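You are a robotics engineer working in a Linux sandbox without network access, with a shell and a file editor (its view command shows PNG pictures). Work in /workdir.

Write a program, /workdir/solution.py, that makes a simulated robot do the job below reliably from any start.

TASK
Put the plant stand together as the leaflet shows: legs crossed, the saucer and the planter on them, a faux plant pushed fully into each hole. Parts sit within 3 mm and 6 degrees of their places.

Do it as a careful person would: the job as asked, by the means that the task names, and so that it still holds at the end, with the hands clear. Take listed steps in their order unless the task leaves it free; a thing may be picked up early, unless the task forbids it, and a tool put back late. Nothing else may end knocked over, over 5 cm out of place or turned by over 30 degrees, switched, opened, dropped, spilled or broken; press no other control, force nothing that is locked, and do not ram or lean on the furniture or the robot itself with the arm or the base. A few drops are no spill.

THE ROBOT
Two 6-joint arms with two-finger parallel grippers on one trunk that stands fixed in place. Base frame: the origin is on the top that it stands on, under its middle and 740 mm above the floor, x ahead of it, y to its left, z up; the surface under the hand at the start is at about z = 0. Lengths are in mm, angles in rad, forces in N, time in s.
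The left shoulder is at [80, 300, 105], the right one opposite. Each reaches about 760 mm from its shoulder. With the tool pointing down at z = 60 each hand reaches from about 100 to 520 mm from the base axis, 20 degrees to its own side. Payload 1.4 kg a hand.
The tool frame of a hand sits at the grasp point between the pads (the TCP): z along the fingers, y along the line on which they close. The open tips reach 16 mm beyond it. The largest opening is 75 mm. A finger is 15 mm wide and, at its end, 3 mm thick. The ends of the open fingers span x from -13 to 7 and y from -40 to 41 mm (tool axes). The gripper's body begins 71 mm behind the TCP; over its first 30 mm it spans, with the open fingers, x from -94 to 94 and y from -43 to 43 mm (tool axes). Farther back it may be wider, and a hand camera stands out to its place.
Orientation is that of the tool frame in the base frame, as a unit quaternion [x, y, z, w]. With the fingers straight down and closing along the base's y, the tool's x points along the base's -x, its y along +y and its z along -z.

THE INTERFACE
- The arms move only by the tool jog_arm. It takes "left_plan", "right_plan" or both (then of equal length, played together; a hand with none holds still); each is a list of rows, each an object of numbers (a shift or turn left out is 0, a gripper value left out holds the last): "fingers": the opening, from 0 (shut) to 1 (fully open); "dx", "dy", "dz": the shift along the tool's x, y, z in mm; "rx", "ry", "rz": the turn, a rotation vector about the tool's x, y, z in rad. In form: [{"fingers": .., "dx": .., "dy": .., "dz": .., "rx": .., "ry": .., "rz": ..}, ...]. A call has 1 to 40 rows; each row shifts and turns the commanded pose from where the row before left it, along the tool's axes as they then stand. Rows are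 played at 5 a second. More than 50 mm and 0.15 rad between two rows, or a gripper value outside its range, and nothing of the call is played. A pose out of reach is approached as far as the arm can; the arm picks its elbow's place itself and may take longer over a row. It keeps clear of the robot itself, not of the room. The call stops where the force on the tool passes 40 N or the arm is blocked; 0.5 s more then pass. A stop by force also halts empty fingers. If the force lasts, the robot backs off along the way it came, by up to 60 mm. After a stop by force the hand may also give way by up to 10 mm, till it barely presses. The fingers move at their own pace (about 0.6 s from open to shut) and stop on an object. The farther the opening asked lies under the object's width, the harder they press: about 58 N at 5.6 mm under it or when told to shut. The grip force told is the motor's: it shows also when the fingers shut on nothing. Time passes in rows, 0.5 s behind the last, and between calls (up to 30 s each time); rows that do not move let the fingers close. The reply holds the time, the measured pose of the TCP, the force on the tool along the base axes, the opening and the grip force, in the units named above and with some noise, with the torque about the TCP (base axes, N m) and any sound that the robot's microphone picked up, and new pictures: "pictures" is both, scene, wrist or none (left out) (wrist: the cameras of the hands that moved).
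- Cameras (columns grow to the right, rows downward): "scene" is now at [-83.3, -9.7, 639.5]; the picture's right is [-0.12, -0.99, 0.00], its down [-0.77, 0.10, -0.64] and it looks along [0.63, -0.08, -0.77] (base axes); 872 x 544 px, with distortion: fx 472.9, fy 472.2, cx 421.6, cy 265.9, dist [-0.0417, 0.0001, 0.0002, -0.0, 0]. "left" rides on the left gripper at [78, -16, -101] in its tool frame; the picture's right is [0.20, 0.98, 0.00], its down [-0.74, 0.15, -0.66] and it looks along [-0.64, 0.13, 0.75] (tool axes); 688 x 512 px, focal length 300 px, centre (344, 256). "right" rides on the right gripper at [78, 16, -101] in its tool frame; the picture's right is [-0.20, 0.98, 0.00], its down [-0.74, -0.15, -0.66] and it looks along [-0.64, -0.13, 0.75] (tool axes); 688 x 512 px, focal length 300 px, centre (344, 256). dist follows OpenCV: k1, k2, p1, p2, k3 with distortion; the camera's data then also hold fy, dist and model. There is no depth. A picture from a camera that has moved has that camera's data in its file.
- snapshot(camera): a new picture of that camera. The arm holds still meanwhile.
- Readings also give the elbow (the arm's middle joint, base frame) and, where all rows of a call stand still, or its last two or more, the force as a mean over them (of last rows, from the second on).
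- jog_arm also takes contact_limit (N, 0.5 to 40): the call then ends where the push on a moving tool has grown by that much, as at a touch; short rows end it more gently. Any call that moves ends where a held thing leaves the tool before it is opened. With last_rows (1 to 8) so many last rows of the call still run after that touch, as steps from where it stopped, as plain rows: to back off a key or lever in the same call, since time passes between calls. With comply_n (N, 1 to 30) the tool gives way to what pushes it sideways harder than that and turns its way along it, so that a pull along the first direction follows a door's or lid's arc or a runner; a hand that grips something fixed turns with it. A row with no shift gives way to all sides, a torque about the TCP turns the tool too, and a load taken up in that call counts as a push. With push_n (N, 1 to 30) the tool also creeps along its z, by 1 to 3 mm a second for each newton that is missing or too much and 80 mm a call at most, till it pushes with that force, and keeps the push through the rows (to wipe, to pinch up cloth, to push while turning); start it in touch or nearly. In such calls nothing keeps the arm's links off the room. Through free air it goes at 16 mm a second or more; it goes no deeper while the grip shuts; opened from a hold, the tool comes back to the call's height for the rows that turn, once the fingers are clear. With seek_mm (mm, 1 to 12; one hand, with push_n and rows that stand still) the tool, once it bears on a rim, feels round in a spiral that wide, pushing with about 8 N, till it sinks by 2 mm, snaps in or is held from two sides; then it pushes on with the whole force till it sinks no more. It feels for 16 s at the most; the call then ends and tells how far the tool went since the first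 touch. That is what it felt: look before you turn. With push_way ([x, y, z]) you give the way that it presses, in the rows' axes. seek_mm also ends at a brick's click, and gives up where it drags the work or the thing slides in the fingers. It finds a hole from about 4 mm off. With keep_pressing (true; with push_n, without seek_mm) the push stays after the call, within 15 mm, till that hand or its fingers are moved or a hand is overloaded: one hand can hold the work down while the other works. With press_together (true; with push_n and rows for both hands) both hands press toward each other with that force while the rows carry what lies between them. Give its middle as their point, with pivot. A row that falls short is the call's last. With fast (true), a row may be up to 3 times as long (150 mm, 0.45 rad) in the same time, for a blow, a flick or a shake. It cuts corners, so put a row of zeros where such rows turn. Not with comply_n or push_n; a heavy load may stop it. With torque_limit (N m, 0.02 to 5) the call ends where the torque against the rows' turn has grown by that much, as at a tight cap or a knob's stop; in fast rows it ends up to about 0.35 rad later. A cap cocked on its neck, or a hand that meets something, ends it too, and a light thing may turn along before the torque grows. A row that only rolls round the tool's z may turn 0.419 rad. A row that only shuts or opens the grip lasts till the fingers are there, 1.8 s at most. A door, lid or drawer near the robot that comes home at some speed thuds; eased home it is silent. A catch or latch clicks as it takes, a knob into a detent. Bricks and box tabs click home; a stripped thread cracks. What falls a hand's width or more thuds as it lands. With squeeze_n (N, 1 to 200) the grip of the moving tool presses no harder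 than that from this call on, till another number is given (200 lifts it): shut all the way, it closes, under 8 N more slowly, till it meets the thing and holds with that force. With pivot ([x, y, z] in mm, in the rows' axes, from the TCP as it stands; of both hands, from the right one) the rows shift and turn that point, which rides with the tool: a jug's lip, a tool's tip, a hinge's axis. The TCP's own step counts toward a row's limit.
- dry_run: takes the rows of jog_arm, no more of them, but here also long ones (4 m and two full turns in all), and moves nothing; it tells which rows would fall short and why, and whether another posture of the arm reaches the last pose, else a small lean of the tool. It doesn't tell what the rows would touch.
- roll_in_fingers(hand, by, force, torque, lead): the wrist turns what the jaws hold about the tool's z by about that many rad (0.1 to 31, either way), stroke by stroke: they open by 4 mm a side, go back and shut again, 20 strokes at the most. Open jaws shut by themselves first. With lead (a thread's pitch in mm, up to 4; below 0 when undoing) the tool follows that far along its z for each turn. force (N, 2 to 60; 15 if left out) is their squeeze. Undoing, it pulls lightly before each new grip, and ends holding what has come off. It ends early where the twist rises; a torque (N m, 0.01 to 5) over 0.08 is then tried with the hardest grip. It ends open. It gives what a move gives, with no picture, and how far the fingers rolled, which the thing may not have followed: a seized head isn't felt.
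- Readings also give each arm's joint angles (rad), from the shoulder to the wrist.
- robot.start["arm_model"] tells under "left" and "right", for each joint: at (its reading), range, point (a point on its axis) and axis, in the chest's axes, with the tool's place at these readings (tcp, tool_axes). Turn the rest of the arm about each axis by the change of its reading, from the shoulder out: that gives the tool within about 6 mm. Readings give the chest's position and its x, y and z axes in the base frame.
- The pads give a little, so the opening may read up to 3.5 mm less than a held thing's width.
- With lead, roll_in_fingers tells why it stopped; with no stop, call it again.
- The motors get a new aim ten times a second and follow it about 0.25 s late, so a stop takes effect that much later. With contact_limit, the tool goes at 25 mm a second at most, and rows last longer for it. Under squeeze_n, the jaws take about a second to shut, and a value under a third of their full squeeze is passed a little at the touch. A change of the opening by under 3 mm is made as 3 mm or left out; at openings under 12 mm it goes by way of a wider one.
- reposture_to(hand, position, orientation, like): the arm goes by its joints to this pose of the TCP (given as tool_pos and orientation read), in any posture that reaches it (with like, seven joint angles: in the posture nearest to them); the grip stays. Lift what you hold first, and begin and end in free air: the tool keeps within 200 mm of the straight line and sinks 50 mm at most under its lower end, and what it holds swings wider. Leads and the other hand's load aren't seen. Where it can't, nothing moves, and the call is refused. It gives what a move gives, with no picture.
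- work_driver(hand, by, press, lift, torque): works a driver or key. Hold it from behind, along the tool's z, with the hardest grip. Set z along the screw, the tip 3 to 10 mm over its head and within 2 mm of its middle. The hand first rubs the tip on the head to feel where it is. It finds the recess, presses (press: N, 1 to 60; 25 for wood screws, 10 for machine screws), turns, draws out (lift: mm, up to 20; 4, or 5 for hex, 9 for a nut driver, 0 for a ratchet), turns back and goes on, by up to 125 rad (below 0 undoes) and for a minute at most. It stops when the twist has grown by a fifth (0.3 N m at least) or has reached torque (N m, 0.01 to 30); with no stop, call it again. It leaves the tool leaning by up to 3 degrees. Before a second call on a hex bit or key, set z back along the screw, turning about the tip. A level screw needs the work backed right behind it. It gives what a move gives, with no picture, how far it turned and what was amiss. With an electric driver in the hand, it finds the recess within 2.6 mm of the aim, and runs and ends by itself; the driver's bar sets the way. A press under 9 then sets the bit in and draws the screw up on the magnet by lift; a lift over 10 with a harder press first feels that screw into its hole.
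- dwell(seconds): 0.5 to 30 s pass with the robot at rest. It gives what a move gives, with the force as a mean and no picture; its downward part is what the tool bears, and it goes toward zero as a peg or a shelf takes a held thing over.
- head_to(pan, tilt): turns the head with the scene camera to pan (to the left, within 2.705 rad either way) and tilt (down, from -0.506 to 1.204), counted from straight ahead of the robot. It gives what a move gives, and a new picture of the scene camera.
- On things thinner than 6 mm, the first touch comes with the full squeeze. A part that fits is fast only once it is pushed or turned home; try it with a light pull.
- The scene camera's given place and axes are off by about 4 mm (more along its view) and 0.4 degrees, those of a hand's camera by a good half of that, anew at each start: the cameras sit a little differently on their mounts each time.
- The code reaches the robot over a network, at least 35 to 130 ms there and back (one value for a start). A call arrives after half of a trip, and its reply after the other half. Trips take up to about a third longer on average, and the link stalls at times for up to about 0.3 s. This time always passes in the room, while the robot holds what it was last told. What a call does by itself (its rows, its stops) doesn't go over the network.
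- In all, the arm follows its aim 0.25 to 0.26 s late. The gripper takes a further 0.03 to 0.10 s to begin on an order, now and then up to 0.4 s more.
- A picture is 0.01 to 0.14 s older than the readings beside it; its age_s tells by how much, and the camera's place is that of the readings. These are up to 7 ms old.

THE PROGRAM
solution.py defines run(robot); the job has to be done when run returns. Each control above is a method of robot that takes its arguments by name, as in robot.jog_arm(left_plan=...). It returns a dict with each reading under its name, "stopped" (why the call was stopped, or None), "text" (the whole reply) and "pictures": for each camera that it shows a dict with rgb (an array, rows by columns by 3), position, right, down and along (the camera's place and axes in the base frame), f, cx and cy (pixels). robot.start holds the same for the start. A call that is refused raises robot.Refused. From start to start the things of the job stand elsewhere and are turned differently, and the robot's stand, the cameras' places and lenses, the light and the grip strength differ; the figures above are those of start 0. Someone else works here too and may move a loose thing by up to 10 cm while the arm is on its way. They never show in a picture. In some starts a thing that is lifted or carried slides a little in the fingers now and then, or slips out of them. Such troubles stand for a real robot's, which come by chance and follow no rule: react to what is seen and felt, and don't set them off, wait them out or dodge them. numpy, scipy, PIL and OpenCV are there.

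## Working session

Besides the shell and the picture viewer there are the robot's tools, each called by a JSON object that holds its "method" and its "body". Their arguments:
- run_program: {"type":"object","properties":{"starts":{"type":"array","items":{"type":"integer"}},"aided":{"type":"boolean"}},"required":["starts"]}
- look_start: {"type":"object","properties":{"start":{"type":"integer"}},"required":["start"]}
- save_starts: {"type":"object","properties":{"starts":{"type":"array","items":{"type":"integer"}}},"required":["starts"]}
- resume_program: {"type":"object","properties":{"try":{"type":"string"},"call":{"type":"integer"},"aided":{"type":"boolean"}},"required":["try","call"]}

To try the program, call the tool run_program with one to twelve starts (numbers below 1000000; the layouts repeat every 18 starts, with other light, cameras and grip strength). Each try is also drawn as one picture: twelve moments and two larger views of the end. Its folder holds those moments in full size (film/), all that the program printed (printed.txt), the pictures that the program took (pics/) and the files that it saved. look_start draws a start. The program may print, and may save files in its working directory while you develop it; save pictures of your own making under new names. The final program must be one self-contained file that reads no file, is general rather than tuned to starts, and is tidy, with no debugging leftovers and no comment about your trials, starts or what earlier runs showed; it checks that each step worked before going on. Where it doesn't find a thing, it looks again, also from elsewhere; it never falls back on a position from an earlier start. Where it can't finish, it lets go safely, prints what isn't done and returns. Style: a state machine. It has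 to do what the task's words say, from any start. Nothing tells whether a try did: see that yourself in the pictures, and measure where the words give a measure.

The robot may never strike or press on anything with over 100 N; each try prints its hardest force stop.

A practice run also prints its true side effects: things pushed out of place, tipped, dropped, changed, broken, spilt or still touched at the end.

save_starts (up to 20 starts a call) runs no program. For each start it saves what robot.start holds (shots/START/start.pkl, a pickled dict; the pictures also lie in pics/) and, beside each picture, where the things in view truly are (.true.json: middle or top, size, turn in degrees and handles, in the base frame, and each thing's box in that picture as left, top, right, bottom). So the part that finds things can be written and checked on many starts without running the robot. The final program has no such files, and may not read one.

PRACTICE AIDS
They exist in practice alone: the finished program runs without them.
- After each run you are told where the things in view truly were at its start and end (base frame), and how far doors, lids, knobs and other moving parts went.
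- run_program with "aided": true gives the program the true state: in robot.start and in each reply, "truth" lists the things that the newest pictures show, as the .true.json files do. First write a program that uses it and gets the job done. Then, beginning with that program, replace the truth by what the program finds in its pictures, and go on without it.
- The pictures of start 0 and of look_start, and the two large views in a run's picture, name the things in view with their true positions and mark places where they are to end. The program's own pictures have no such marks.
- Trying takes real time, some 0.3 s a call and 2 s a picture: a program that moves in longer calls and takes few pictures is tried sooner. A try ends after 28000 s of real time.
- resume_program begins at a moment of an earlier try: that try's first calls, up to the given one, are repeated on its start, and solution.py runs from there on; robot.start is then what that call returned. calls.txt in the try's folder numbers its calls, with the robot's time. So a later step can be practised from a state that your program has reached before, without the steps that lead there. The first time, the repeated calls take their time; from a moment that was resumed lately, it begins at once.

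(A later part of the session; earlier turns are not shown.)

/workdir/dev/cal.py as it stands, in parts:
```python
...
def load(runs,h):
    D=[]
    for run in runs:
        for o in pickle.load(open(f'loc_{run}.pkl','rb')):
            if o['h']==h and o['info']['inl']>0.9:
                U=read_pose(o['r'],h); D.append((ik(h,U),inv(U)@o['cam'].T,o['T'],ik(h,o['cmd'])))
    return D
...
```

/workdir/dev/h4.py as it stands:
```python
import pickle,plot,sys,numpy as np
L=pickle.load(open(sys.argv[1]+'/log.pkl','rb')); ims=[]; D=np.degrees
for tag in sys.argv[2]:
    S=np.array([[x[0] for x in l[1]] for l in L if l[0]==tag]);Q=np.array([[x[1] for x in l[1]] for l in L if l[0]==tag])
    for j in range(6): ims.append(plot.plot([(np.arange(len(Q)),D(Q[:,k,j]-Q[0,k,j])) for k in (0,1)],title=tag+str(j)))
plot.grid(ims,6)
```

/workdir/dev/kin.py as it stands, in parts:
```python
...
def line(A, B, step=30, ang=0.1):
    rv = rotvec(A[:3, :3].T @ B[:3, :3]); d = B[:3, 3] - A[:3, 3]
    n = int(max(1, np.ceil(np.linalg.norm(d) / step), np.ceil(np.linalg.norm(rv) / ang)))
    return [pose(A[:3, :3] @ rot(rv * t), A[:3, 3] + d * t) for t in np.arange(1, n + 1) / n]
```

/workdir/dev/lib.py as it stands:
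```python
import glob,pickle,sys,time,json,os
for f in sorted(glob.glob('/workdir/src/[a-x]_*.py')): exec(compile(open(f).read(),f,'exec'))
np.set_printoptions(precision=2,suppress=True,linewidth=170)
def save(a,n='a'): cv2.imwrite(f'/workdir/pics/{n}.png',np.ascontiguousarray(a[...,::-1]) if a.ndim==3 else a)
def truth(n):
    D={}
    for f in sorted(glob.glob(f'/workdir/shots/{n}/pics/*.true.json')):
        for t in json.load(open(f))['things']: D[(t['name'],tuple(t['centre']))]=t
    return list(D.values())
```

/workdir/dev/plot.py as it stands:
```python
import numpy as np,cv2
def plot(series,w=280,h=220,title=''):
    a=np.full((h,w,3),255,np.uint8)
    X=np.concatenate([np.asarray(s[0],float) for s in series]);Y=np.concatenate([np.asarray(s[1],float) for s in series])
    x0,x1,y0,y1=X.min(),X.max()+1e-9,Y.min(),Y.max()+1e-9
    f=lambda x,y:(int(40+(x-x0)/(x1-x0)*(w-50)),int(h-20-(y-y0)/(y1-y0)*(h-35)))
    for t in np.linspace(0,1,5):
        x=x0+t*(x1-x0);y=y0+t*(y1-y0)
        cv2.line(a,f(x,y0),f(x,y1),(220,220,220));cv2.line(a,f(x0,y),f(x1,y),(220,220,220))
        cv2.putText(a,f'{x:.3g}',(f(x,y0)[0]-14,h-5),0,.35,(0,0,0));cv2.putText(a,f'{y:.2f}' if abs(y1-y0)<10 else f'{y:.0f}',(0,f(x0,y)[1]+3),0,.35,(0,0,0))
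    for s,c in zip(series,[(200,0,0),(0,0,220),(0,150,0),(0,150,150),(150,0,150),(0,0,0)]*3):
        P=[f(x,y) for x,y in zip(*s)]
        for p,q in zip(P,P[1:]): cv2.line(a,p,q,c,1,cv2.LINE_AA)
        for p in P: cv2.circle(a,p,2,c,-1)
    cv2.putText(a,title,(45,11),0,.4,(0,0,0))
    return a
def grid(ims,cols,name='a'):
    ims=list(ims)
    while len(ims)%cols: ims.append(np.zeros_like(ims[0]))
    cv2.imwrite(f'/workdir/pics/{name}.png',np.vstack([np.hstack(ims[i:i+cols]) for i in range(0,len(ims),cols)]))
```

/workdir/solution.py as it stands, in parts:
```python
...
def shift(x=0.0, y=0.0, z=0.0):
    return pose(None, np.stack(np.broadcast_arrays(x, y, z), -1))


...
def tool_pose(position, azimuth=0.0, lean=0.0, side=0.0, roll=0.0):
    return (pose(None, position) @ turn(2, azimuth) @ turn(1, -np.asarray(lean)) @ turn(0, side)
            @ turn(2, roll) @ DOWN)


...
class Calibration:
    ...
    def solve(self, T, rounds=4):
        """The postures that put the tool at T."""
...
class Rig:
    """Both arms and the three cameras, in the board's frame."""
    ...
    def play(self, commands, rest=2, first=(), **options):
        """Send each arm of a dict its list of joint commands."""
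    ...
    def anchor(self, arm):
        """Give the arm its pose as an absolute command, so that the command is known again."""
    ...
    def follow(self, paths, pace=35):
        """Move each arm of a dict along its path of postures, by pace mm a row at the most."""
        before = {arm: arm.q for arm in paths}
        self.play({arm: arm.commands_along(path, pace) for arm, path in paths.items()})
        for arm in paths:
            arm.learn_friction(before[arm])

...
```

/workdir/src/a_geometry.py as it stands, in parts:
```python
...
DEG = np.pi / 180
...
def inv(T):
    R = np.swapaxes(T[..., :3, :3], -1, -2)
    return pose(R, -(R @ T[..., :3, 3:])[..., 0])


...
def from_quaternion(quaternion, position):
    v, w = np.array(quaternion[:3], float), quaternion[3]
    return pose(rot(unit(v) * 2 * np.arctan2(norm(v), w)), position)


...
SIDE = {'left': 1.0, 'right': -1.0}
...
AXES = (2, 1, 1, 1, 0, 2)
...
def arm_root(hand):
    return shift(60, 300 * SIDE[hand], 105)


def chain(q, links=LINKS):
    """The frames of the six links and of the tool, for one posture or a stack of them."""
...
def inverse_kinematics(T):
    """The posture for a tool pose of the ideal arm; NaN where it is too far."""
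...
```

View /workdir/pics/a.png

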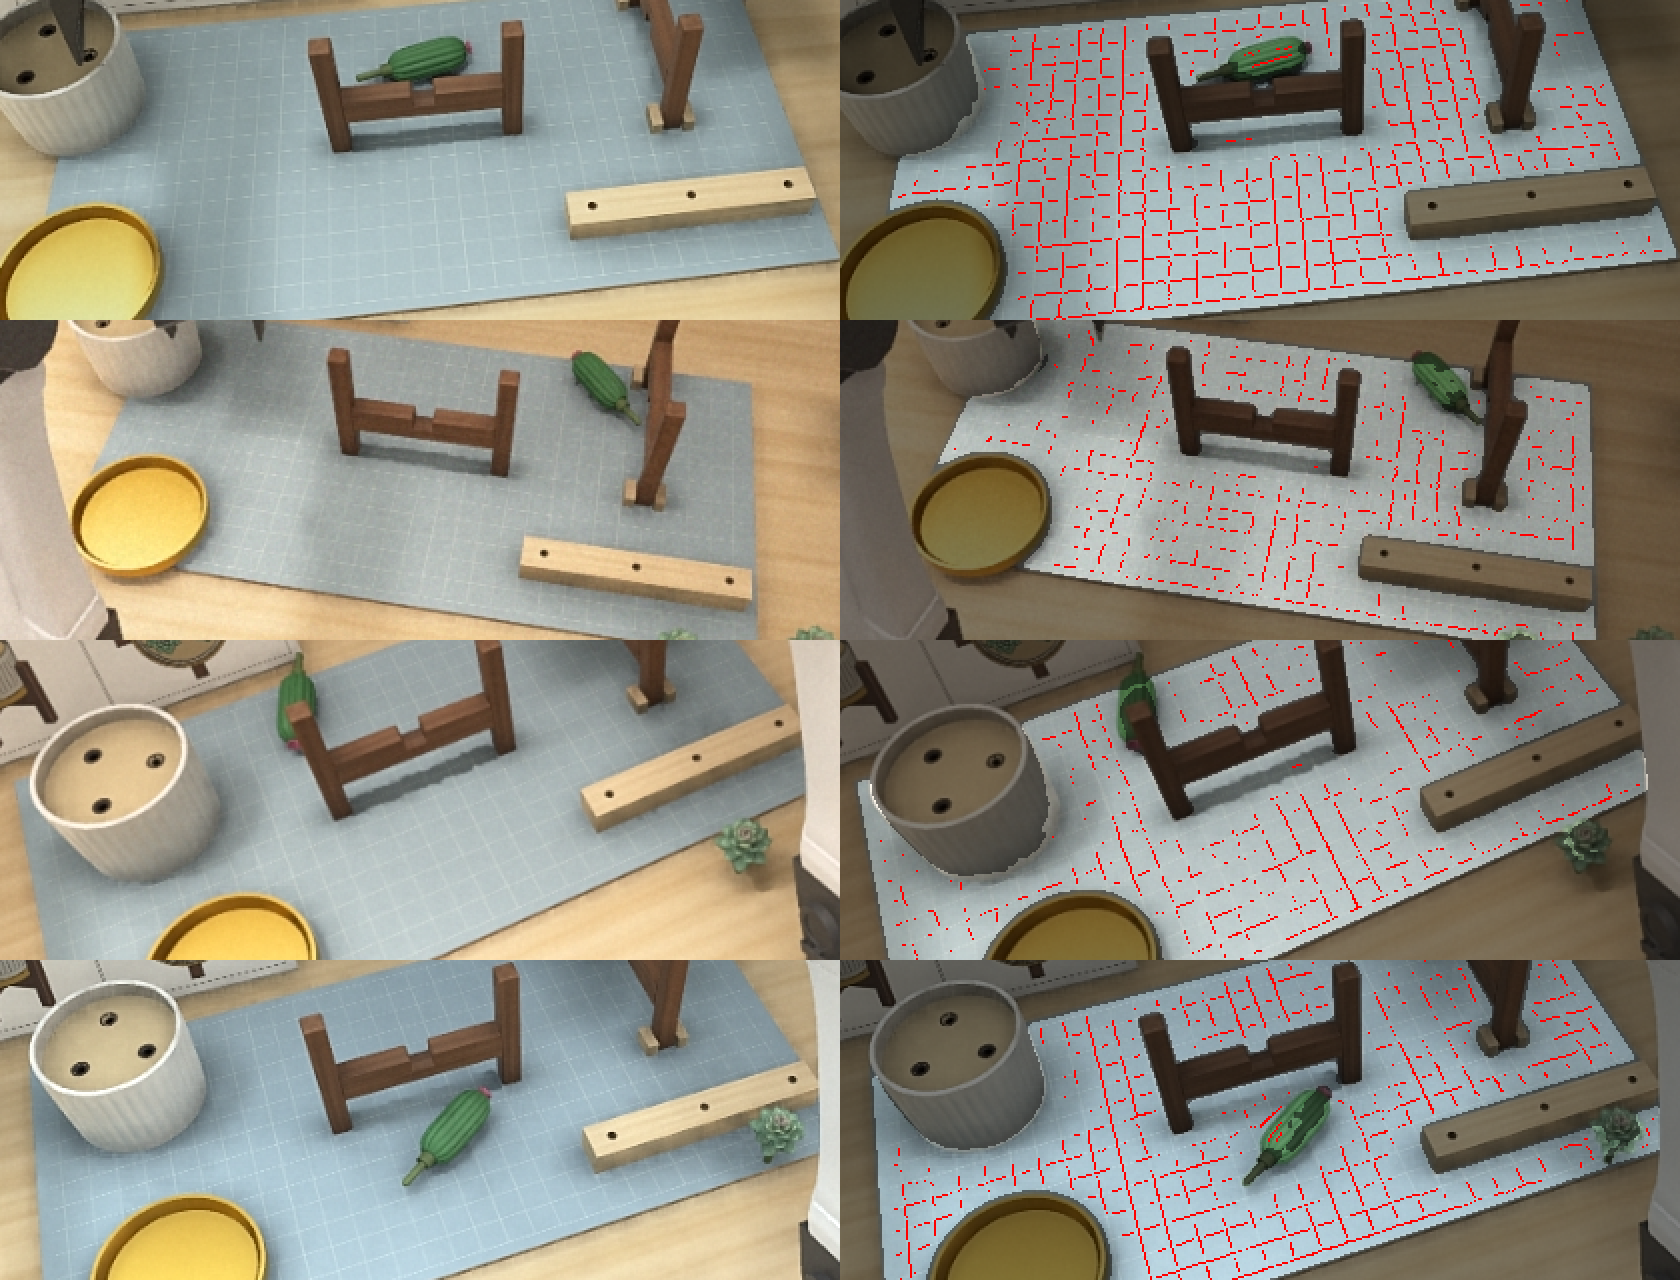

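{"method": "run_program", "body": {"starts": [11]}}

```text
start 11: the program ran to its end; ended at 148 s after 88 calls; force stops 0; side effects: none; picture: runs/012_start11/film.png
truly, at the start (base frame, mm): crossing leg frame middle [428.0, -197.0, 69.0], turned 0.0 degrees; gilt saucer middle [248.0, 176.0, 14.0], turned 81.0 degrees; white planter middle [448.0, 218.0, 47.0], turned -90.0 degrees; faux cactus middle [472.0, -14.0, 21.0], turned 23.0 degrees; faux succulent middle [123.0, -174.0, 29.0], turned 106.0 degrees; faux succulent middle [243.0, -381.0, 29.0], turned 49.0 degrees; plant stand leaflet middle [644.0, 209.0, 133.0], turned -92.0 degrees; notched leg frame middle [368.0, 3.0, 69.0], turned -90.0 degrees; planter project board middle [368.0, 3.0, 15.0], turned -90.0 degrees
truly, at the end (base frame, mm): crossing leg frame middle [428.0, -197.0, 69.0], turned 0.0 degrees; gilt saucer middle [248.0, 176.0, 14.0], turned 81.0 degrees; white planter middle [448.0, 218.0, 47.0], turned -90.0 degrees; faux cactus middle [472.0, -14.0, 21.0], turned 23.0 degrees; faux succulent middle [123.0, -174.0, 29.0], turned 106.0 degrees; faux succulent middle [243.0, -381.0, 29.0], turned 49.0 degrees; notched leg frame middle [368.0, 3.0, 69.0], turned -90.0 degrees; planter project board middle [368.0, 3.0, 15.0], turned -90.0 degrees; plant stand leaflet middle [644.0, 209.0, 133.0], turned -92.0 degrees
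```

```bash
cd /workdir/dev; python3 h4.py ../runs/012_start11 ABCD && echo ok
```

```text
ok
```

View /workdir/pics/a.png

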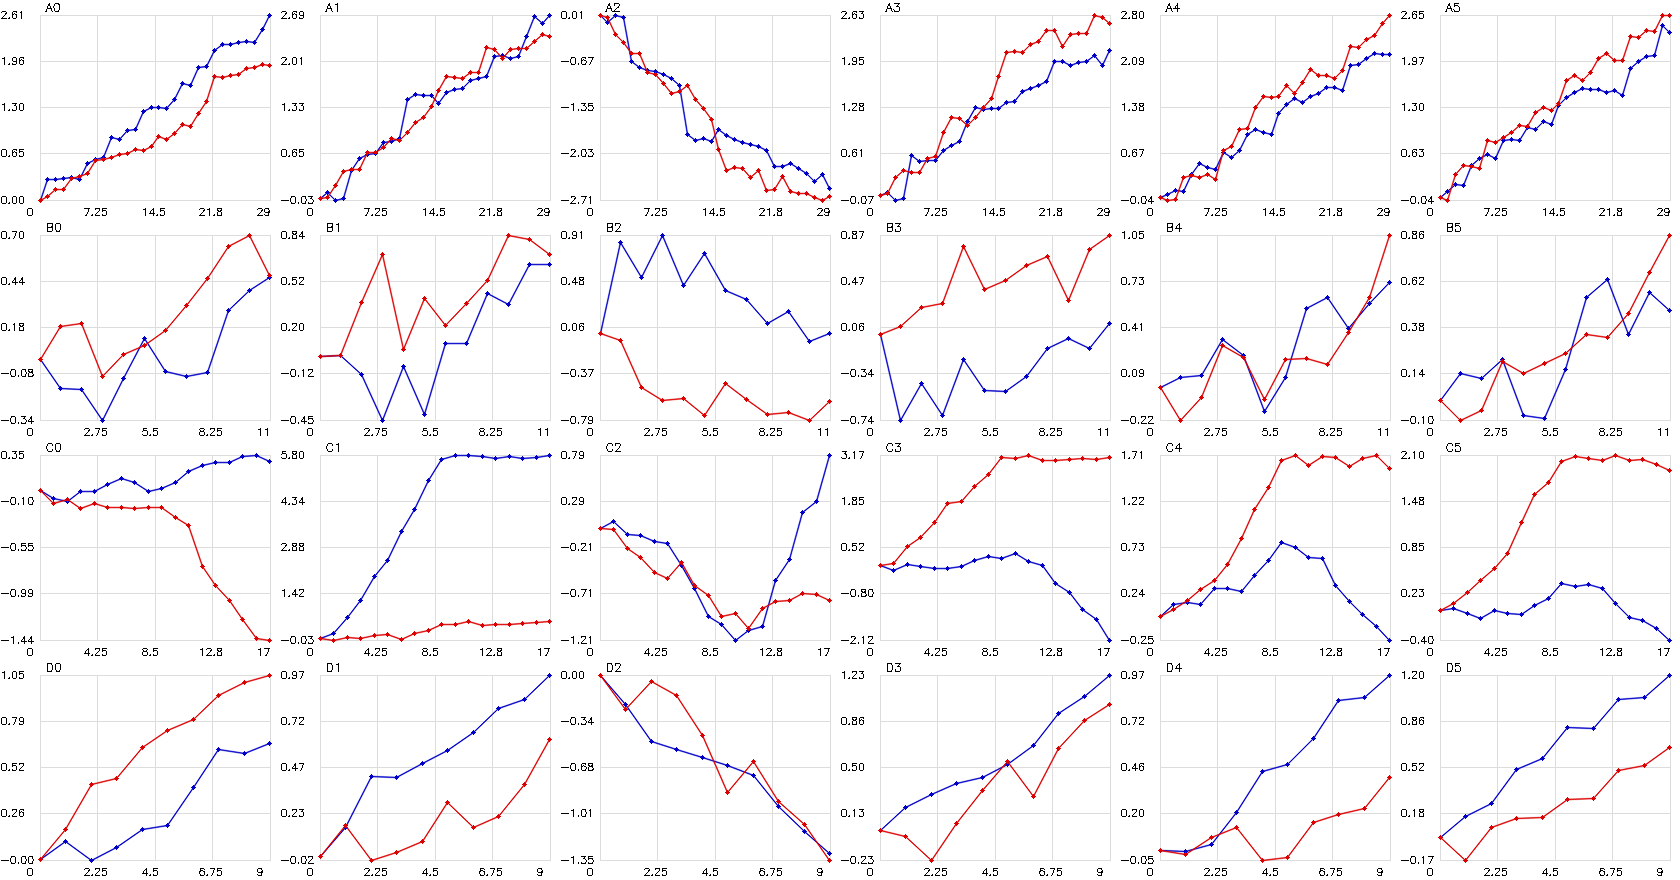

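```bash
cd /workdir/dev; rm -f ../pics/a.png; cat > h5.py <<'E'
from lib import *
import plot
L=[l for l in pickle.load(open('../runs/009_start11/log.pkl','rb')) if 'a' in l]; ims=[]
for h in SIDE:
    lag=[];tau=[]
    for l in L:
        r=l['r']; q=inverse_kinematics(inv(arm_root(h))@from_quaternion(r[h+'_orientation'],r[h+'_tool_pos'])); c=inverse_kinematics(inv(arm_root(h))@l['cmd'][h])
        F=chain(q); ax=np.array([f[:3,a] for f,a in zip(F,AXES)]); J=np.c_[ax,np.cross(ax,[F[6][:3,3]-f[:3,3] for f in F[:6]])/1000]
        lag.append((c-q)/DEG); tau.append(-J@np.r_[r[h+'_wrist_torque'],r[h+'_mean force']])
    lag=np.array(lag);tau=np.array(tau)
    ims+=[plot.plot([(lag[:,j],tau[:,j])]) for j in range(6)]
    for j in range(6):
        k=np.polyfit(tau[:,j],lag[:,j],1); res=lag[:,j]-np.polyval(k,tau[:,j]); print(h,j,'kp',1/k[0]/DEG,'off',k[1],'res',res.std(),'diff',np.diff(res).std())
        ims.append(plot.plot([(np.arange(len(res)),res)]))
plot.grid(ims,6)
L=pickle.load(open('../runs/012_start11/log.pkl','rb'))
for t,l in L:
    if t=='D': print([(x[1]-x[0])/DEG for x in l])
E
python3 h5.py
```

```text
left 0 kp 51.776340131475784 off -0.11097078772436882 res 0.15931575818067223 diff 0.17970834991459825
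left 1 kp 51.936498500147444 off -0.07076289748640863 res 0.3164724372011254 diff 0.22851782374412252
left 2 kp 68.9492671500409 off -0.17417636520071997 res 0.44606620449720824 diff 0.387828681595182
left 3 kp 72.45586683217289 off -0.033838524728729 res 0.9429256194683461 diff 0.365748162219434
left 4 kp 11.380343531728206 off 0.11434770022460215 res 0.5256536386246271 diff 0.3420742753242278
left 5 kp 6.2975669668569525 off 0.0650655008068743 res 0.3999035079804842 diff 0.4028102239068355
right 0 kp 63.190946087241876 off 0.02243491805629489 res 0.14601335722192374 diff 0.1886796931847096
right 1 kp 66.28211230026314 off 0.3063275492287773 res 0.6785307434701627 diff 0.32286960759617533
right 2 kp 93.13588981580341 off -0.2969879196652028 res 0.46905304336691206 diff 0.45461784263472843
right 3 kp 109.68283696359958 off 0.3859306901626164 res 0.8856791359366457 diff 0.431809612948051
right 4 kp 17.840168558464608 off -0.22374363028093677 res 0.28096940496748846 diff 0.22684840671824008
right 5 kp 5.471807412955356 off -0.011172528083644695 res 0.39700293573954354 diff 0.38808760809660375
[array([ 0.18,  0.42,  0.34, -0.61, -0.08, -0.39]), array([-0.56,  0.26, -0.18,  0.72,  0.69,  0.28])]
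[array([ 0.18,  0.48,  0.22, -0.53, -0.18, -0.33]), array([-0.49,  0.32, -0.33,  0.57,  0.57,  0.01])]
[array([-0.02,  0.65,  0.05, -0.52, -0.25, -0.34]), array([-0.34,  0.04, -0.03,  0.28,  0.56,  0.15])]
[array([-0.05,  0.54,  0.1 , -0.53, -0.17, -0.19]), array([-0.4 , -0.02, -0.03,  0.47,  0.52,  0.12])]
[array([-0.05,  0.52,  0.14, -0.59, -0.04, -0.2 ]), array([-0.32, -0.06, -0.22,  0.63,  0.24,  0.02])]
[array([-0.13,  0.49,  0.18, -0.58, -0.1 , -0.08]), array([-0.33,  0.05, -0.54,  0.76,  0.15,  0.06])]
[array([-0.01,  0.49,  0.21, -0.54, -0.06, -0.18]), array([-0.36, -0.18, -0.21,  0.39,  0.25, -0.04])]
[array([ 0.11,  0.51,  0.08, -0.39,  0.06, -0.07]), array([-0.32, -0.23, -0.4 ,  0.66,  0.19,  0.07])]
[array([-0.01,  0.46, -0.  , -0.35, -0.03, -0.15]), array([-0.35, -0.16, -0.47,  0.78,  0.13,  0.01])]
[array([-0.06,  0.49, -0.06, -0.28, -0.  , -0.09]), array([-0.41, -0.02, -0.63,  0.81,  0.2 ,  0.04])]
```

View /workdir/pics/a.png

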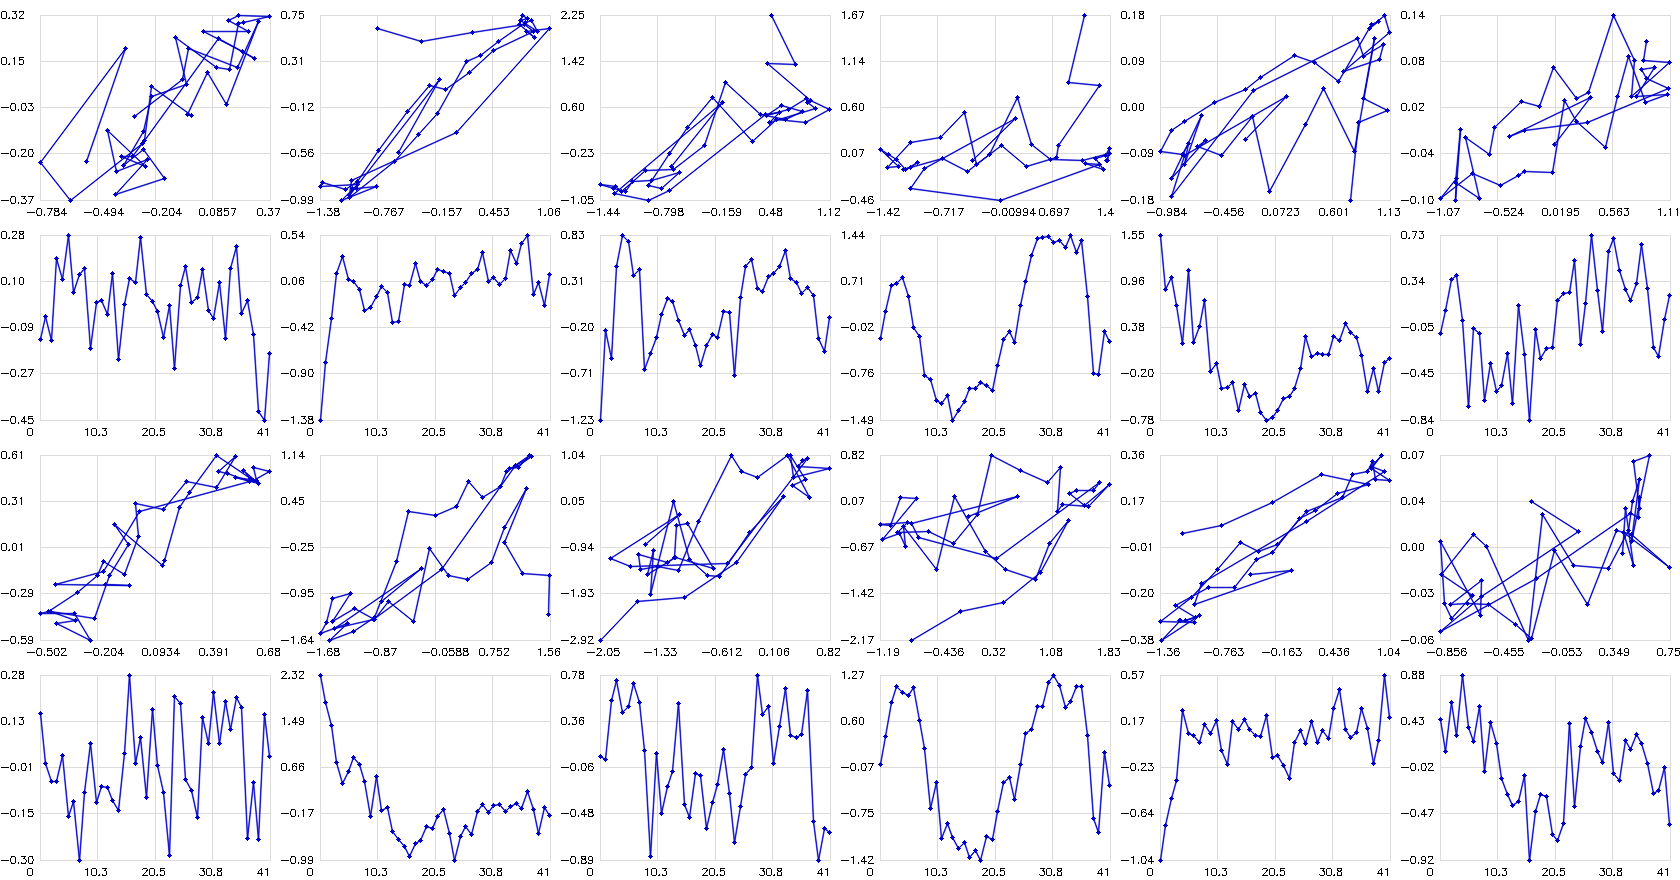

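```bash
cd /workdir/dev; rm -f ../pics/a.png; python3 - <<'E'
import pickle,numpy as np
np.set_printoptions(linewidth=200,suppress=True,precision=2)
L=pickle.load(open('../runs/012_start11/log.pkl','rb'))
for tag in 'ABD':
  for k in (0,1):
    A=np.array([l[k][2] for t,l in L if t==tag])[:,[0,1,3,4,5,6]]
    print(tag,k); print(np.round((A-A[0])*1000).astype(int).T if tag!='A' else np.round(np.diff(A,axis=0)*1000).astype(int).T)
E
sed -n 8,12p ../runs/012_start11/calls.txt | cut -c1-600
```

```text
A 0
[[ -3   0   0  -2   0  -4   0  -1  -4   0  -3   0  -4   0   0  -2  -3  -2  -2  -3   0  -4   0   0   0  -1   0  -4  -3]
 [  2   0   0   5   6   0   0   3   0   0  11   0   0   0   0   1   0   0   4   0   0   5   0   0   0   5   6   0   0]
 [ -2   0   0  -9  -3  -2   0   0   0  -2 -12   0   0   0  -2   0   0   0   0  -1   0  -4  -2   0   0  -1  -2   0  -2]
 [  0   0   0   9   2   0   0   1   0   0   7   2   0   0   2   0   0   3   0   0   0   7   0   0   0   0   2   0   2]
 [  4   0   0   3   0   0   2   2   1   2   2   2   0   1   4   2   0   0   0   1   4   0   2   5   2   0   0   0   0]
 [  4   1   0   4   2   0   0   5   0   0   2   1   0   0   6   1   0   0   0   0   2   0   0   7   2   0   0   7   0]]
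A 1
[[ 0  2  0  2  2  0  3  0  0  0  2  0  0  2  1  0  2  2  0  2  3  5  0  0  2  2  0  0  0]
 [ 2  3  2  2  0  5  0  0  2  0  3  4  0  1  6  3  0  0  0  2  3  0  0  0  0  0  4  0  0]
 [ 0 -7  0 -3  0 -6  0  0 -3  0 -2 -3  0 -2 -9 -5  0  0 -2  0 -1  0  0 -2  0  0  0  0 -2]
 [ 0  5  0  0  0  5  0  4  5  0  0  2  0  2  7  7  0  0  0  3  0  0  0  0  0  0  4  0  0]
 [ 0  0 -5 -2  0  0  0 -5 -2 -7  0 -5 -2  0  0 -2  0 -3 -2  0  0  0  0 -9  0  0  2 -7  0]
 [ 0 -6 -3  0  0 -5  0  0 -2 -4  0 -3  0  0  0 -7  0 -2  0 -5  0  2 -2 -5  0  0  0 -4 -2]]
B 0
[[  0   0   0   4  -1  -5  -1   0   0  -7  -7 -10]
 [  0   1  -2  -6   0  -7   1   1   7   7  12  12]
 [  0  14  11  14   7  14   9   6   4   4  -1  -1]
 [  0 -12  -7 -10  -1  -8  -8  -5  -3   0   0   4]
 [  0  -2  -2   2  -2  -7  -2   7   9   3   9  10]
 [  0   0   0   2  -4  -4   2   7   9   5   9   7]]
B 1
[[  0   2   4  -1   0   2   2   4   7  11  13   9]
 [  0  -2   5  12  -2   5   4   5   5  14  12  12]
 [  0   0  -6 -10  -6 -10  -6  -6  -6 -12 -10 -10]
 [  0   2   3   3  12   5   9   9   9   7  10  16]
 [  0   0   1  -4  -4   3  -6  -6  -6  -7 -11 -18]
 [  0   0   3  -4  -4  -2  -5  -7  -5  -7 -12 -14]]
D 0
[[  0  -2   0  -2  -4  -4  -7 -13 -11 -13]
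 [  0   4   9   9   9  11  12  14  16  16]
 [  0  -5 -10 -10 -12 -14 -14 -17 -22 -22]
 [  0   7   9   9  12  12  16  18  23  23]
 [  0   2   2   4   7   9  11  14  14  16]
 [  0   3   5   8  10  12  14  15  15  19]]
D 1
[[  0   4   9   9  11  13  16  18  20  20]
 [  0   0   0   0   0   2   2   3   5  10]
 [  0  -2  -2  -3  -7 -10 -12 -17 -19 -23]
 [  0  -3  -3   2   4   6   6  11  13  16]
 [  0   0   0  -2   0   0  -2  -4  -4  -5]
 [  0   0  -1  -3  -3  -7  -7 -10 -12 -12]]
8 11.5 s jog_arm
9 12.3 s jog_arm
10 13.1 s jog_arm
11 13.9 s jog_arm
12 14.7 s jog_arm
```

```bash
cd /workdir/dev; cat > e8.py <<'E'
import pickle,time
def run(robot):
    base=shift(-368,-3,-6); rig=Rig(robot,base,robot.start); L,R=rig.arms
    rig.follow({a:[a.model.solve(base@tool_pose([400,292*SIDE[a.hand],z],0,l)) for z,l in ((140,0),(180,.25),(220,.45))] for a in rig.arms})
    for a in rig.arms: rig.anchor(a)
    rig.follow({L:[L.model.solve(base@tool_pose([330,170,220],-.5,.6))],R:[R.model.solve(base@tool_pose([420,-130,220],.5,.7))]})
    q0={a:a.read.copy() for a in rig.arms}; log=[]
    def note(tag): log.append((tag,[(a.sent-q0[a],a.read-q0[a],np.array(rig.reply[a.hand+'_joint angles'])) for a in rig.arms],rig.reply))
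    def do(tag,offs,rest=0):
        rig.play({a:[q0[a]+o for o in offs] for a in rig.arms},rest=rest); note(tag)
    def rep(tag,o):
        for a in rig.arms:
            a.read=q0[a]+o; rig.anchor(a)
        note(tag)
    one=np.ones(6)*DEG*[1,1,-1,1,1,1]
    do('-',[-one,-2*one,-3*one],2); do('A',[-2*one,-one,0*one],2)
    for k in range(12): do('A',[],1)
    for k in range(12): do('A',[(k%2)*0.002*one])
    for k in range(4): do('A',[(i%2)*0.002*one for i in range(10)])
    for k in range(8):
        do('-',[.7*one,-.5*one,-1.7*one,-3*one],0); rep('B',one)
    for k in range(20): rep('C',one*(1+.08*k))
    for k in range(6):
        do('-',[1.5*one,.7*one,-.5*one,-1.7*one,-3*one],0); do('D',[one*t for t in np.linspace(-3,1,16)])
    pickle.dump(log,open('log.pkl','wb'))
E
cat ../src/[a-d]_*.py e8.py > ../solution.py; cat > h6.py <<'E'
import pickle,numpy as np,sys
np.set_printoptions(linewidth=200,suppress=True,precision=2)
L=pickle.load(open(sys.argv[1]+'/log.pkl','rb'))
for tag in sys.argv[2]:
  for k in (0,1):
    A=np.array([l[1][k][2] for l in L if l[0]==tag])[:,[0,1,3,4,5,6]]
    print(tag,k); print(np.round((A-A[0])*1000).astype(int).T)
E
```

```text
(no output)
```

{"method": "run_program", "body": {"starts": [11]}}

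```text
start 11: the program ran to its end; ended at 129 s after 110 calls; force stops 0; side effects: none; picture: runs/013_start11/film.png
truly, at the start (base frame, mm): crossing leg frame middle [428.0, -197.0, 69.0], turned 0.0 degrees; gilt saucer middle [248.0, 176.0, 14.0], turned 81.0 degrees; white planter middle [448.0, 218.0, 47.0], turned -90.0 degrees; faux cactus middle [472.0, -14.0, 21.0], turned 23.0 degrees; faux succulent middle [123.0, -174.0, 29.0], turned 106.0 degrees; faux succulent middle [243.0, -381.0, 29.0], turned 49.0 degrees; plant stand leaflet middle [644.0, 209.0, 133.0], turned -92.0 degrees; notched leg frame middle [368.0, 3.0, 69.0], turned -90.0 degrees; planter project board middle [368.0, 3.0, 15.0], turned -90.0 degrees
truly, at the end (base frame, mm): crossing leg frame middle [428.0, -197.0, 69.0], turned 0.0 degrees; gilt saucer middle [248.0, 176.0, 14.0], turned 81.0 degrees; white planter middle [448.0, 218.0, 47.0], turned -90.0 degrees; faux cactus middle [472.0, -14.0, 21.0], turned 23.0 degrees; faux succulent middle [123.0, -174.0, 29.0], turned 106.0 degrees; faux succulent middle [243.0, -381.0, 29.0], turned 49.0 degrees; notched leg frame middle [368.0, 3.0, 69.0], turned -90.0 degrees; planter project board middle [368.0, 3.0, 15.0], turned -90.0 degrees; plant stand leaflet middle [644.0, 209.0, 133.0], turned -92.0 degrees
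```

```bash
cd /workdir/dev; python3 h6.py ../runs/013_start11 ABCD
```

```text
A 0
[[  0   0   0   0   0   0   0   0  -2  -2  -2  -2  -2  -2  -2  -2  -2  -2  -2  -2  -2  -3  -3  -3  -3  -3  -3  -3  -3]
 [  0   0   0   0   0   0   0   0   0   0   2   2   2   2   2   2   2   2   2   2   2   2   2   2   2   2   2   4   4]
 [  0  -2  -2  -2  -2  -2  -4  -4  -4  -4  -4  -6  -6  -6  -6  -6  -7  -7  -7  -7  -7  -7  -7  -9  -9  -9 -11 -11 -11]
 [  0   0   0   0   0   0   0   0   0   0   0   0   0   0   0   0   0   0   0   0   2   2   2   2   2   2   2   2   2]
 [  0   2   2   2   2   2   2   2   2   2   2   2   2   2   2   2   2   2   2   2   2   2   2   2   2   2   2   2   2]
 [  0   0   0   0   0   0   0   0   0   2   2   2   2   2   2   2   2   2   2   2   2   2   2   2   2   2   2   2   2]]
A 1
[[  0   0   0   0   0   0   0   0   2   2   2   2   2   2   2   2   2   2   2   2   2   2   4   4   4   4   4   4   4]
 [  0   0   2   2   2   2   2   2   2   2   2   2   2   2   2   2   2   2   2   3   3   3   3   3   3   3   3   3   5]
 [  0   0   0  -2  -2  -2  -2  -2  -3  -3  -3  -3  -5  -5  -5  -5  -5  -7  -7  -7  -7  -7  -7  -9  -9  -9 -10 -10 -12]
 [  0   0   0   0   0   0   0   0   0   0   0   0   0   0   0   0   0   0   0   0   2   2   2   2   2   2   2   2   2]
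 [  0   0   0   0   0   0   0   0   0   0   0   0   0   0   0   0   0   0   0  -2  -2  -2  -2  -2  -2  -2  -2  -2  -2]
 [  0   0   0   0   0   0   0   0   0   0   0   0   0   0   0   0   0   0   0   0   0   0   0   0   0   0   0  -2  -2]]
B 0
[[ 0 -2 -2  0 -2 -2 -4 -4]
 [ 0 -1 -1  2  2 -1  2  2]
 [ 0  2  2 -2  2  0 -4 -4]
 [ 0  0  0  3  2  2  5  5]
 [ 0 -3 -3 -2 -2 -2 -3 -9]
 [ 0 -2 -2  1  0  1  0  1]]
B 1
[[ 0  4  4  0  0  4 -1  2]
 [ 0 -2 -2  1 -2 -4  0 -2]
 [ 0  2  4 -1  4  4  2 -1]
 [ 0 -2 -2  0 -4 -4  0  0]
 [ 0  1  3  1  1  3  0  1]
 [ 0  1  0  3  3  0  3  3]]
C 0
[[  0   0   0  -2  -3  -7  -7  -7  -7 -12 -12 -12 -14 -17 -17 -23 -23 -23 -23 -23]
 [  0   0   0   0   4   4   5   5   7   7  14  14  14  14  21  21  21  21  21  28]
 [  0   0   0  -1  -1  -3  -3  -5  -7  -7 -12 -14 -14 -15 -21 -21 -22 -22 -22 -29]
 [  0   2   2   2   4   4   4  11  11  11  18  18  18  18  23  23  23  25  25  30]
 [  0   0   7   7  11  11  11  16  16  18  18  18  23  23  23  25  25  25  32  32]
 [  0   1   5   5   8   8   8  14  14  14  15  15  21  21  21  21  21  21  28  28]]
C 1
[[  0   0   0   2   4   4   7   7   7   9  12  16  16  16  16  17  21  21  21  23]
 [  0   0   0   3   3   7   8  10  10  10  10  14  17  17  17  19  21  24  24  26]
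 [  0   0  -2  -2  -4  -7  -9 -11 -11 -12 -12 -14 -19 -19 -21 -21 -23 -28 -28 -30]
 [  0   0   0   2   2   7  10  12  12  12  12  14  19  21  21  24  24  30  30  30]
 [  0   0  -9  -9  -9  -9  -9  -9 -16 -16 -16 -16 -18 -27 -27 -27 -27 -27 -28 -28]
 [  0   0  -6  -6  -6  -6  -9 -11 -13 -13 -13 -14 -14 -20 -21 -21 -21 -21 -27 -27]]
D 0
[[  0  -9  -9 -16 -16 -23]
 [  0   1   1   3   3   1]
 [  0  -5  -8  -7  -3  -3]
 [  0   2   5   4   2   5]
 [  0  -7  -7 -14 -13 -14]
 [  0  -4  -4  -9 -11 -14]]
D 1
[[ 0  0  2 -2  2  0]
 [ 0 -5 -7 -9 -2 -2]
 [ 0  7  7 11  0 -5]
 [ 0 -3 -3 -8  0  4]
 [ 0  2  3 -4  2  3]
 [ 0  3 -4  0  1  0]]
```

```bash
cd /workdir/dev; cat > e9.py <<'E'
import pickle,time
def run(robot):
    base=shift(-368,-3,-6); rig=Rig(robot,base,robot.start); L,R=rig.arms
    rig.follow({a:[a.model.solve(base@tool_pose([400,292*SIDE[a.hand],z],0,l)) for z,l in ((140,0),(180,.25),(220,.45))] for a in rig.arms})
    for a in rig.arms: rig.anchor(a)
    rig.follow({L:[L.model.solve(base@tool_pose([330,200,230],-.5,.6))],R:[R.model.solve(base@tool_pose([420,-160,230],.5,.7))]})
    q0={a:a.read.copy() for a in rig.arms}; log=[]; rng=np.random.default_rng(0); w=np.array([.55,1.1,1.1,1.25,1.1,.8])*DEG
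    for k in range(120):
        if k%10==0:
            for a in rig.arms: rig.anchor(a)
        hold=1 if k<70 else 2
        amp={a:(w+rng.uniform(-.2,1.6 if hold==1 else 1.2,6)*DEG)*np.sign(rng.normal(0,1,6)-(a.read-q0[a])/DEG)*(rng.random(6)<.6) for a in rig.arms}
        b={a:a.read.copy() for a in rig.arms}
        rig.play({a:[b[a]+amp[a]]*hold+[b[a]] for a in rig.arms},rest=1,fast=True) if 0 else None
        for a in rig.arms:
            if abs(amp[a][1:4].sum())>6*DEG: amp[a][2]*=-1
        rig.play({a:[b[a]+amp[a]]*hold+[b[a]] for a in rig.arms},rest=1)
        log.append([(hold,amp[a],a.read-b[a],k) for a in rig.arms])
        pickle.dump(log,open('log.pkl','wb'))
E
cat ../src/[a-d]_*.py e9.py > ../solution.py; cat > h7.py <<'E'
import pickle,numpy as np,sys,plot,cv2
L=pickle.load(open(sys.argv[1]+'/log.pkl','rb')); ims=[]; line=cv2.line
plot.cv2.line=lambda a,p,q,c,*r: line(a,p,q,c) if not r else None
for hold in (1,2):
  for k in (0,1):
    A=np.degrees([l[k][1] for l in L if l[k][0]==hold]);D=np.degrees([l[k][2] for l in L if l[k][0]==hold])
    for j in range(6): ims.append(plot.plot([(A[:,j],D[:,j])],title=f'{hold} {k} J{j+1}'))
plot.grid(ims,6)
E
```

```text
(no output)
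```

{"method": "run_program", "body": {"starts": [11]}}

```text
start 11: the program ran to its end; ended at 180 s after 148 calls; force stops 0; side effects: none; picture: runs/014_start11/film.png
truly, at the start (base frame, mm): crossing leg frame middle [428.0, -197.0, 69.0], turned 0.0 degrees; gilt saucer middle [248.0, 176.0, 14.0], turned 81.0 degrees; white planter middle [448.0, 218.0, 47.0], turned -90.0 degrees; faux cactus middle [472.0, -14.0, 21.0], turned 23.0 degrees; faux succulent middle [123.0, -174.0, 29.0], turned 106.0 degrees; faux succulent middle [243.0, -381.0, 29.0], turned 49.0 degrees; plant stand leaflet middle [644.0, 209.0, 133.0], turned -92.0 degrees; notched leg frame middle [368.0, 3.0, 69.0], turned -90.0 degrees; planter project board middle [368.0, 3.0, 15.0], turned -90.0 degrees
truly, at the end (base frame, mm): crossing leg frame middle [428.0, -197.0, 69.0], turned 0.0 degrees; gilt saucer middle [248.0, 176.0, 14.0], turned 81.0 degrees; white planter middle [448.0, 218.0, 47.0], turned -90.0 degrees; faux cactus middle [472.0, -14.0, 21.0], turned 23.0 degrees; faux succulent middle [123.0, -174.0, 29.0], turned 106.0 degrees; faux succulent middle [243.0, -381.0, 29.0], turned 49.0 degrees; notched leg frame middle [368.0, 3.0, 69.0], turned -90.0 degrees; planter project board middle [368.0, 3.0, 15.0], turned -90.0 degrees; plant stand leaflet middle [644.0, 209.0, 133.0], turned -92.0 degrees
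```

```bash
cd /workdir/dev; python3 h7.py ../runs/014_start11
```

```text
(no output)
```

View /workdir/pics/a.png

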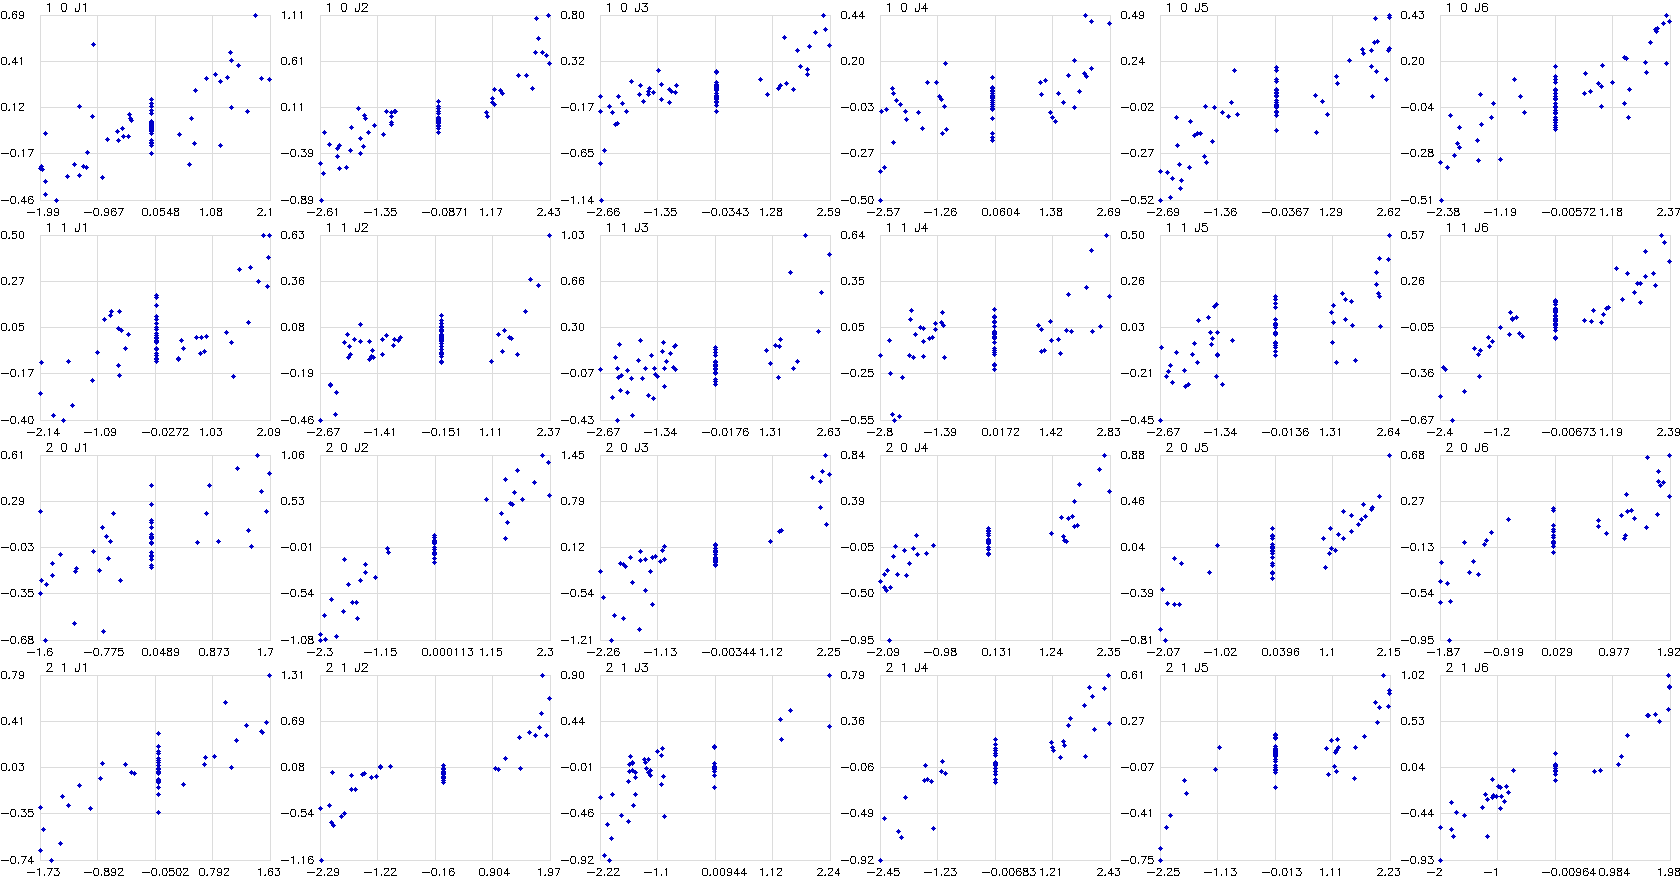

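```bash
cd /workdir/dev; rm -f ../pics/a.png; python3 - <<'E'
import pickle,numpy as np
np.set_printoptions(linewidth=200,suppress=True,precision=2)
L=pickle.load(open('../runs/014_start11/log.pkl','rb'))
for k in (0,1):
    A=np.degrees([l[k][1] for l in L]);D=np.degrees([l[k][2] for l in L])
    for j in range(6):
        i=np.nonzero(A[1:,j]==0)[0]+1; Xm=np.c_[A[i],A[i-1],D[i-1,j]]
        c=np.linalg.lstsq(Xm,D[i,j],rcond=None)[0]; print(k,j,len(i),D[i,j].std().round(3),(D[i,j]-Xm@c).std().round(3),c)
A=np.degrees([l[0][1] for l in L]);D=np.degrees([l[0][2] for l in L])
for a,d in zip(A[70:100],D[70:100]): print(a,d)
E
```

```text
0 0 44 0.111 0.096 [ 0.   -0.   -0.02 -0.01 -0.01  0.01  0.    0.    0.02  0.    0.   -0.03  0.15]
0 1 42 0.079 0.064 [ 0.02 -0.    0.02  0.    0.    0.01  0.01  0.01 -0.01  0.01 -0.   -0.02  0.  ]
0 2 42 0.09 0.059 [-0.01  0.01  0.    0.01 -0.   -0.01 -0.05 -0.01  0.02  0.01  0.01  0.05 -0.04]
0 3 48 0.075 0.059 [ 0.   -0.    0.02 -0.    0.01  0.01 -0.01  0.    0.    0.01  0.   -0.02  0.02]
0 4 44 0.102 0.075 [ 0.01  0.02 -0.01 -0.03  0.   -0.02  0.02  0.01  0.02 -0.01  0.06 -0.02 -0.2 ]
0 5 46 0.088 0.073 [ 0.02 -0.   -0.01 -0.01 -0.   -0.   -0.01  0.01  0.    0.01 -0.02  0.01  0.03]
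1 0 55 0.109 0.076 [ 0.   -0.01 -0.    0.01  0.01 -0.01  0.06  0.02 -0.01 -0.01 -0.01 -0.01  0.13]
1 1 54 0.069 0.062 [ 0.03  0.   -0.    0.   -0.    0.01 -0.    0.03 -0.01 -0.    0.   -0.   -0.04]
1 2 37 0.087 0.079 [ 0.01 -0.02  0.    0.    0.    0.    0.   -0.    0.02  0.02 -0.01 -0.   -0.04]
1 3 48 0.101 0.087 [-0.   -0.    0.01  0.    0.    0.01 -0.01  0.03 -0.03  0.02  0.   -0.   -0.04]
1 4 48 0.089 0.076 [ 0.    0.    0.   -0.01 -0.   -0.   -0.01 -0.   -0.01 -0.02  0.02  0.01 -0.03]
1 5 43 0.066 0.06 [ 0.   -0.02  0.   -0.01  0.    0.   -0.02 -0.01 -0.01 -0.    0.    0.    0.03]
[-0.7  -1.55 -2.2  -1.37 -1.01  0.  ] [ 0.11 -0.83 -0.6  -0.12  0.05 -0.03]
[-0.64 -0.   -1.87 -1.89  0.    1.19] [ 0.05 -0.08 -0.1  -0.44 -0.11 -0.03]
[ 0.96 -0.    1.91  1.54 -1.68 -1.47] [ 0.01 -0.03  1.12  0.22 -0.11 -0.09]
[-1.58 -2.3   1.25  0.    1.44 -0.  ] [-0.26 -1.02  0.35  0.09  0.33 -0.09]
[-1.08  1.75 -1.46  1.72  0.   -1.75] [-0.18  0.54  0.06  0.16  0.12 -0.45]
[-0.    0.   -1.23 -0.    1.64  1.34] [-0.07  0.04 -0.03  0.02  0.3   0.12]
[ 1.24  1.5  -1.66 -1.91 -0.    1.28] [ 0.52  0.5  -0.02 -0.95  0.05  0.19]
[-0.74 -0.   -0.    0.    1.67  1.74] [-0.19  0.04 -0.04 -0.    0.43  0.44]
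[-0.   -1.73 -1.47  1.48  0.92  0.  ] [-0.12 -0.44 -0.07  0.02  0.12  0.19]
[-1.52  1.99 -2.26  1.45 -0.   -1.85] [-0.68  0.75 -0.22  0.05  0.03 -0.43]
[ 0.   -1.56 -0.    0.   -2.07 -0.  ] [ 0.05 -0.64 -0.12  0.12 -0.71 -0.09]
[ 1.7  -0.   -0.    0.    1.04 -1.23] [ 0.49  0.06 -0.13  0.13 -0.02 -0.37]
[-0.55 -2.2  -0.99  2.14  1.44 -1.01] [ 0.21 -0.8   0.14  0.7   0.18 -0.  ]
[-0.59  1.55 -1.08  0.    1.84 -0.  ] [ 0.01  0.48 -0.08  0.1   0.41 -0.13]
[-0.62  1.32 -1.16 -0.    1.29  0.  ] [-0.11  0.38 -0.01  0.01  0.12 -0.03]
[ 1.43 -1.97 -1.03 -1.2  -0.    0.  ] [-0.02 -1.04  0.08 -0.11  0.14  0.21]
[-0.   -1.19 -0.    2.35 -2.02 -1.14] [-0.17 -0.36 -0.06  0.49 -0.35 -0.1 ]
[-0.69  0.   -1.37 -0.   -0.    0.  ] [-0.62  0.06 -0.04  0.06 -0.05  0.02]
[ 1.39  1.4   2.07  1.63 -0.    1.21] [ 0.09  0.09  0.7   0.25 -0.12  0.33]
[ 1.65 -1.82 -0.   -1.79 -0.   -0.  ] [ 0.22 -0.75 -0.02 -0.04  0.01  0.03]
[ 0.    1.59 -0.    1.66 -0.   -1.69] [ 0.14  0.63 -0.12  0.15 -0.02 -0.61]
[ 0.78  0.   -0.   -1.96  0.    0.74] [ 0.2   0.07 -0.08 -0.47  0.12  0.11]
[ 0.   -1.4  -1.79  1.5  -1.81  1.77] [ 0.11 -0.3  -0.12  0.01 -0.48  0.41]
[ 1.57 -2.2  -0.    0.    1.29 -1.87] [ 0.36 -1.07  0.1  -0.02  0.36 -0.62]
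[-0.    1.66 -0.   -0.   -1.17  1.22] [ 0.27  0.89 -0.07  0.01 -0.19  0.18]
[ 0.   -0.   -1.62  1.22  1.08 -0.  ] [-0.09 -0.06 -0.37  0.08  0.03 -0.05]
[-0.    2.26 -1.   -0.   -0.    0.  ] [ 0.04  0.97 -0.04  0.02  0.04 -0.04]
[-0.45 -0.   -1.97  1.68 -1.82  1.55] [-0.26  0.05 -0.86  0.4  -0.06  0.65]
[ 0.82  1.46 -0.   -1.59 -0.    1.71] [ 0.4   0.28  0.05 -0.33 -0.19  0.15]
[-0.    2.3   1.31 -1.38 -1.94 -1.85] [-0.1   0.6   0.37  0.07 -0.47 -0.26]
```

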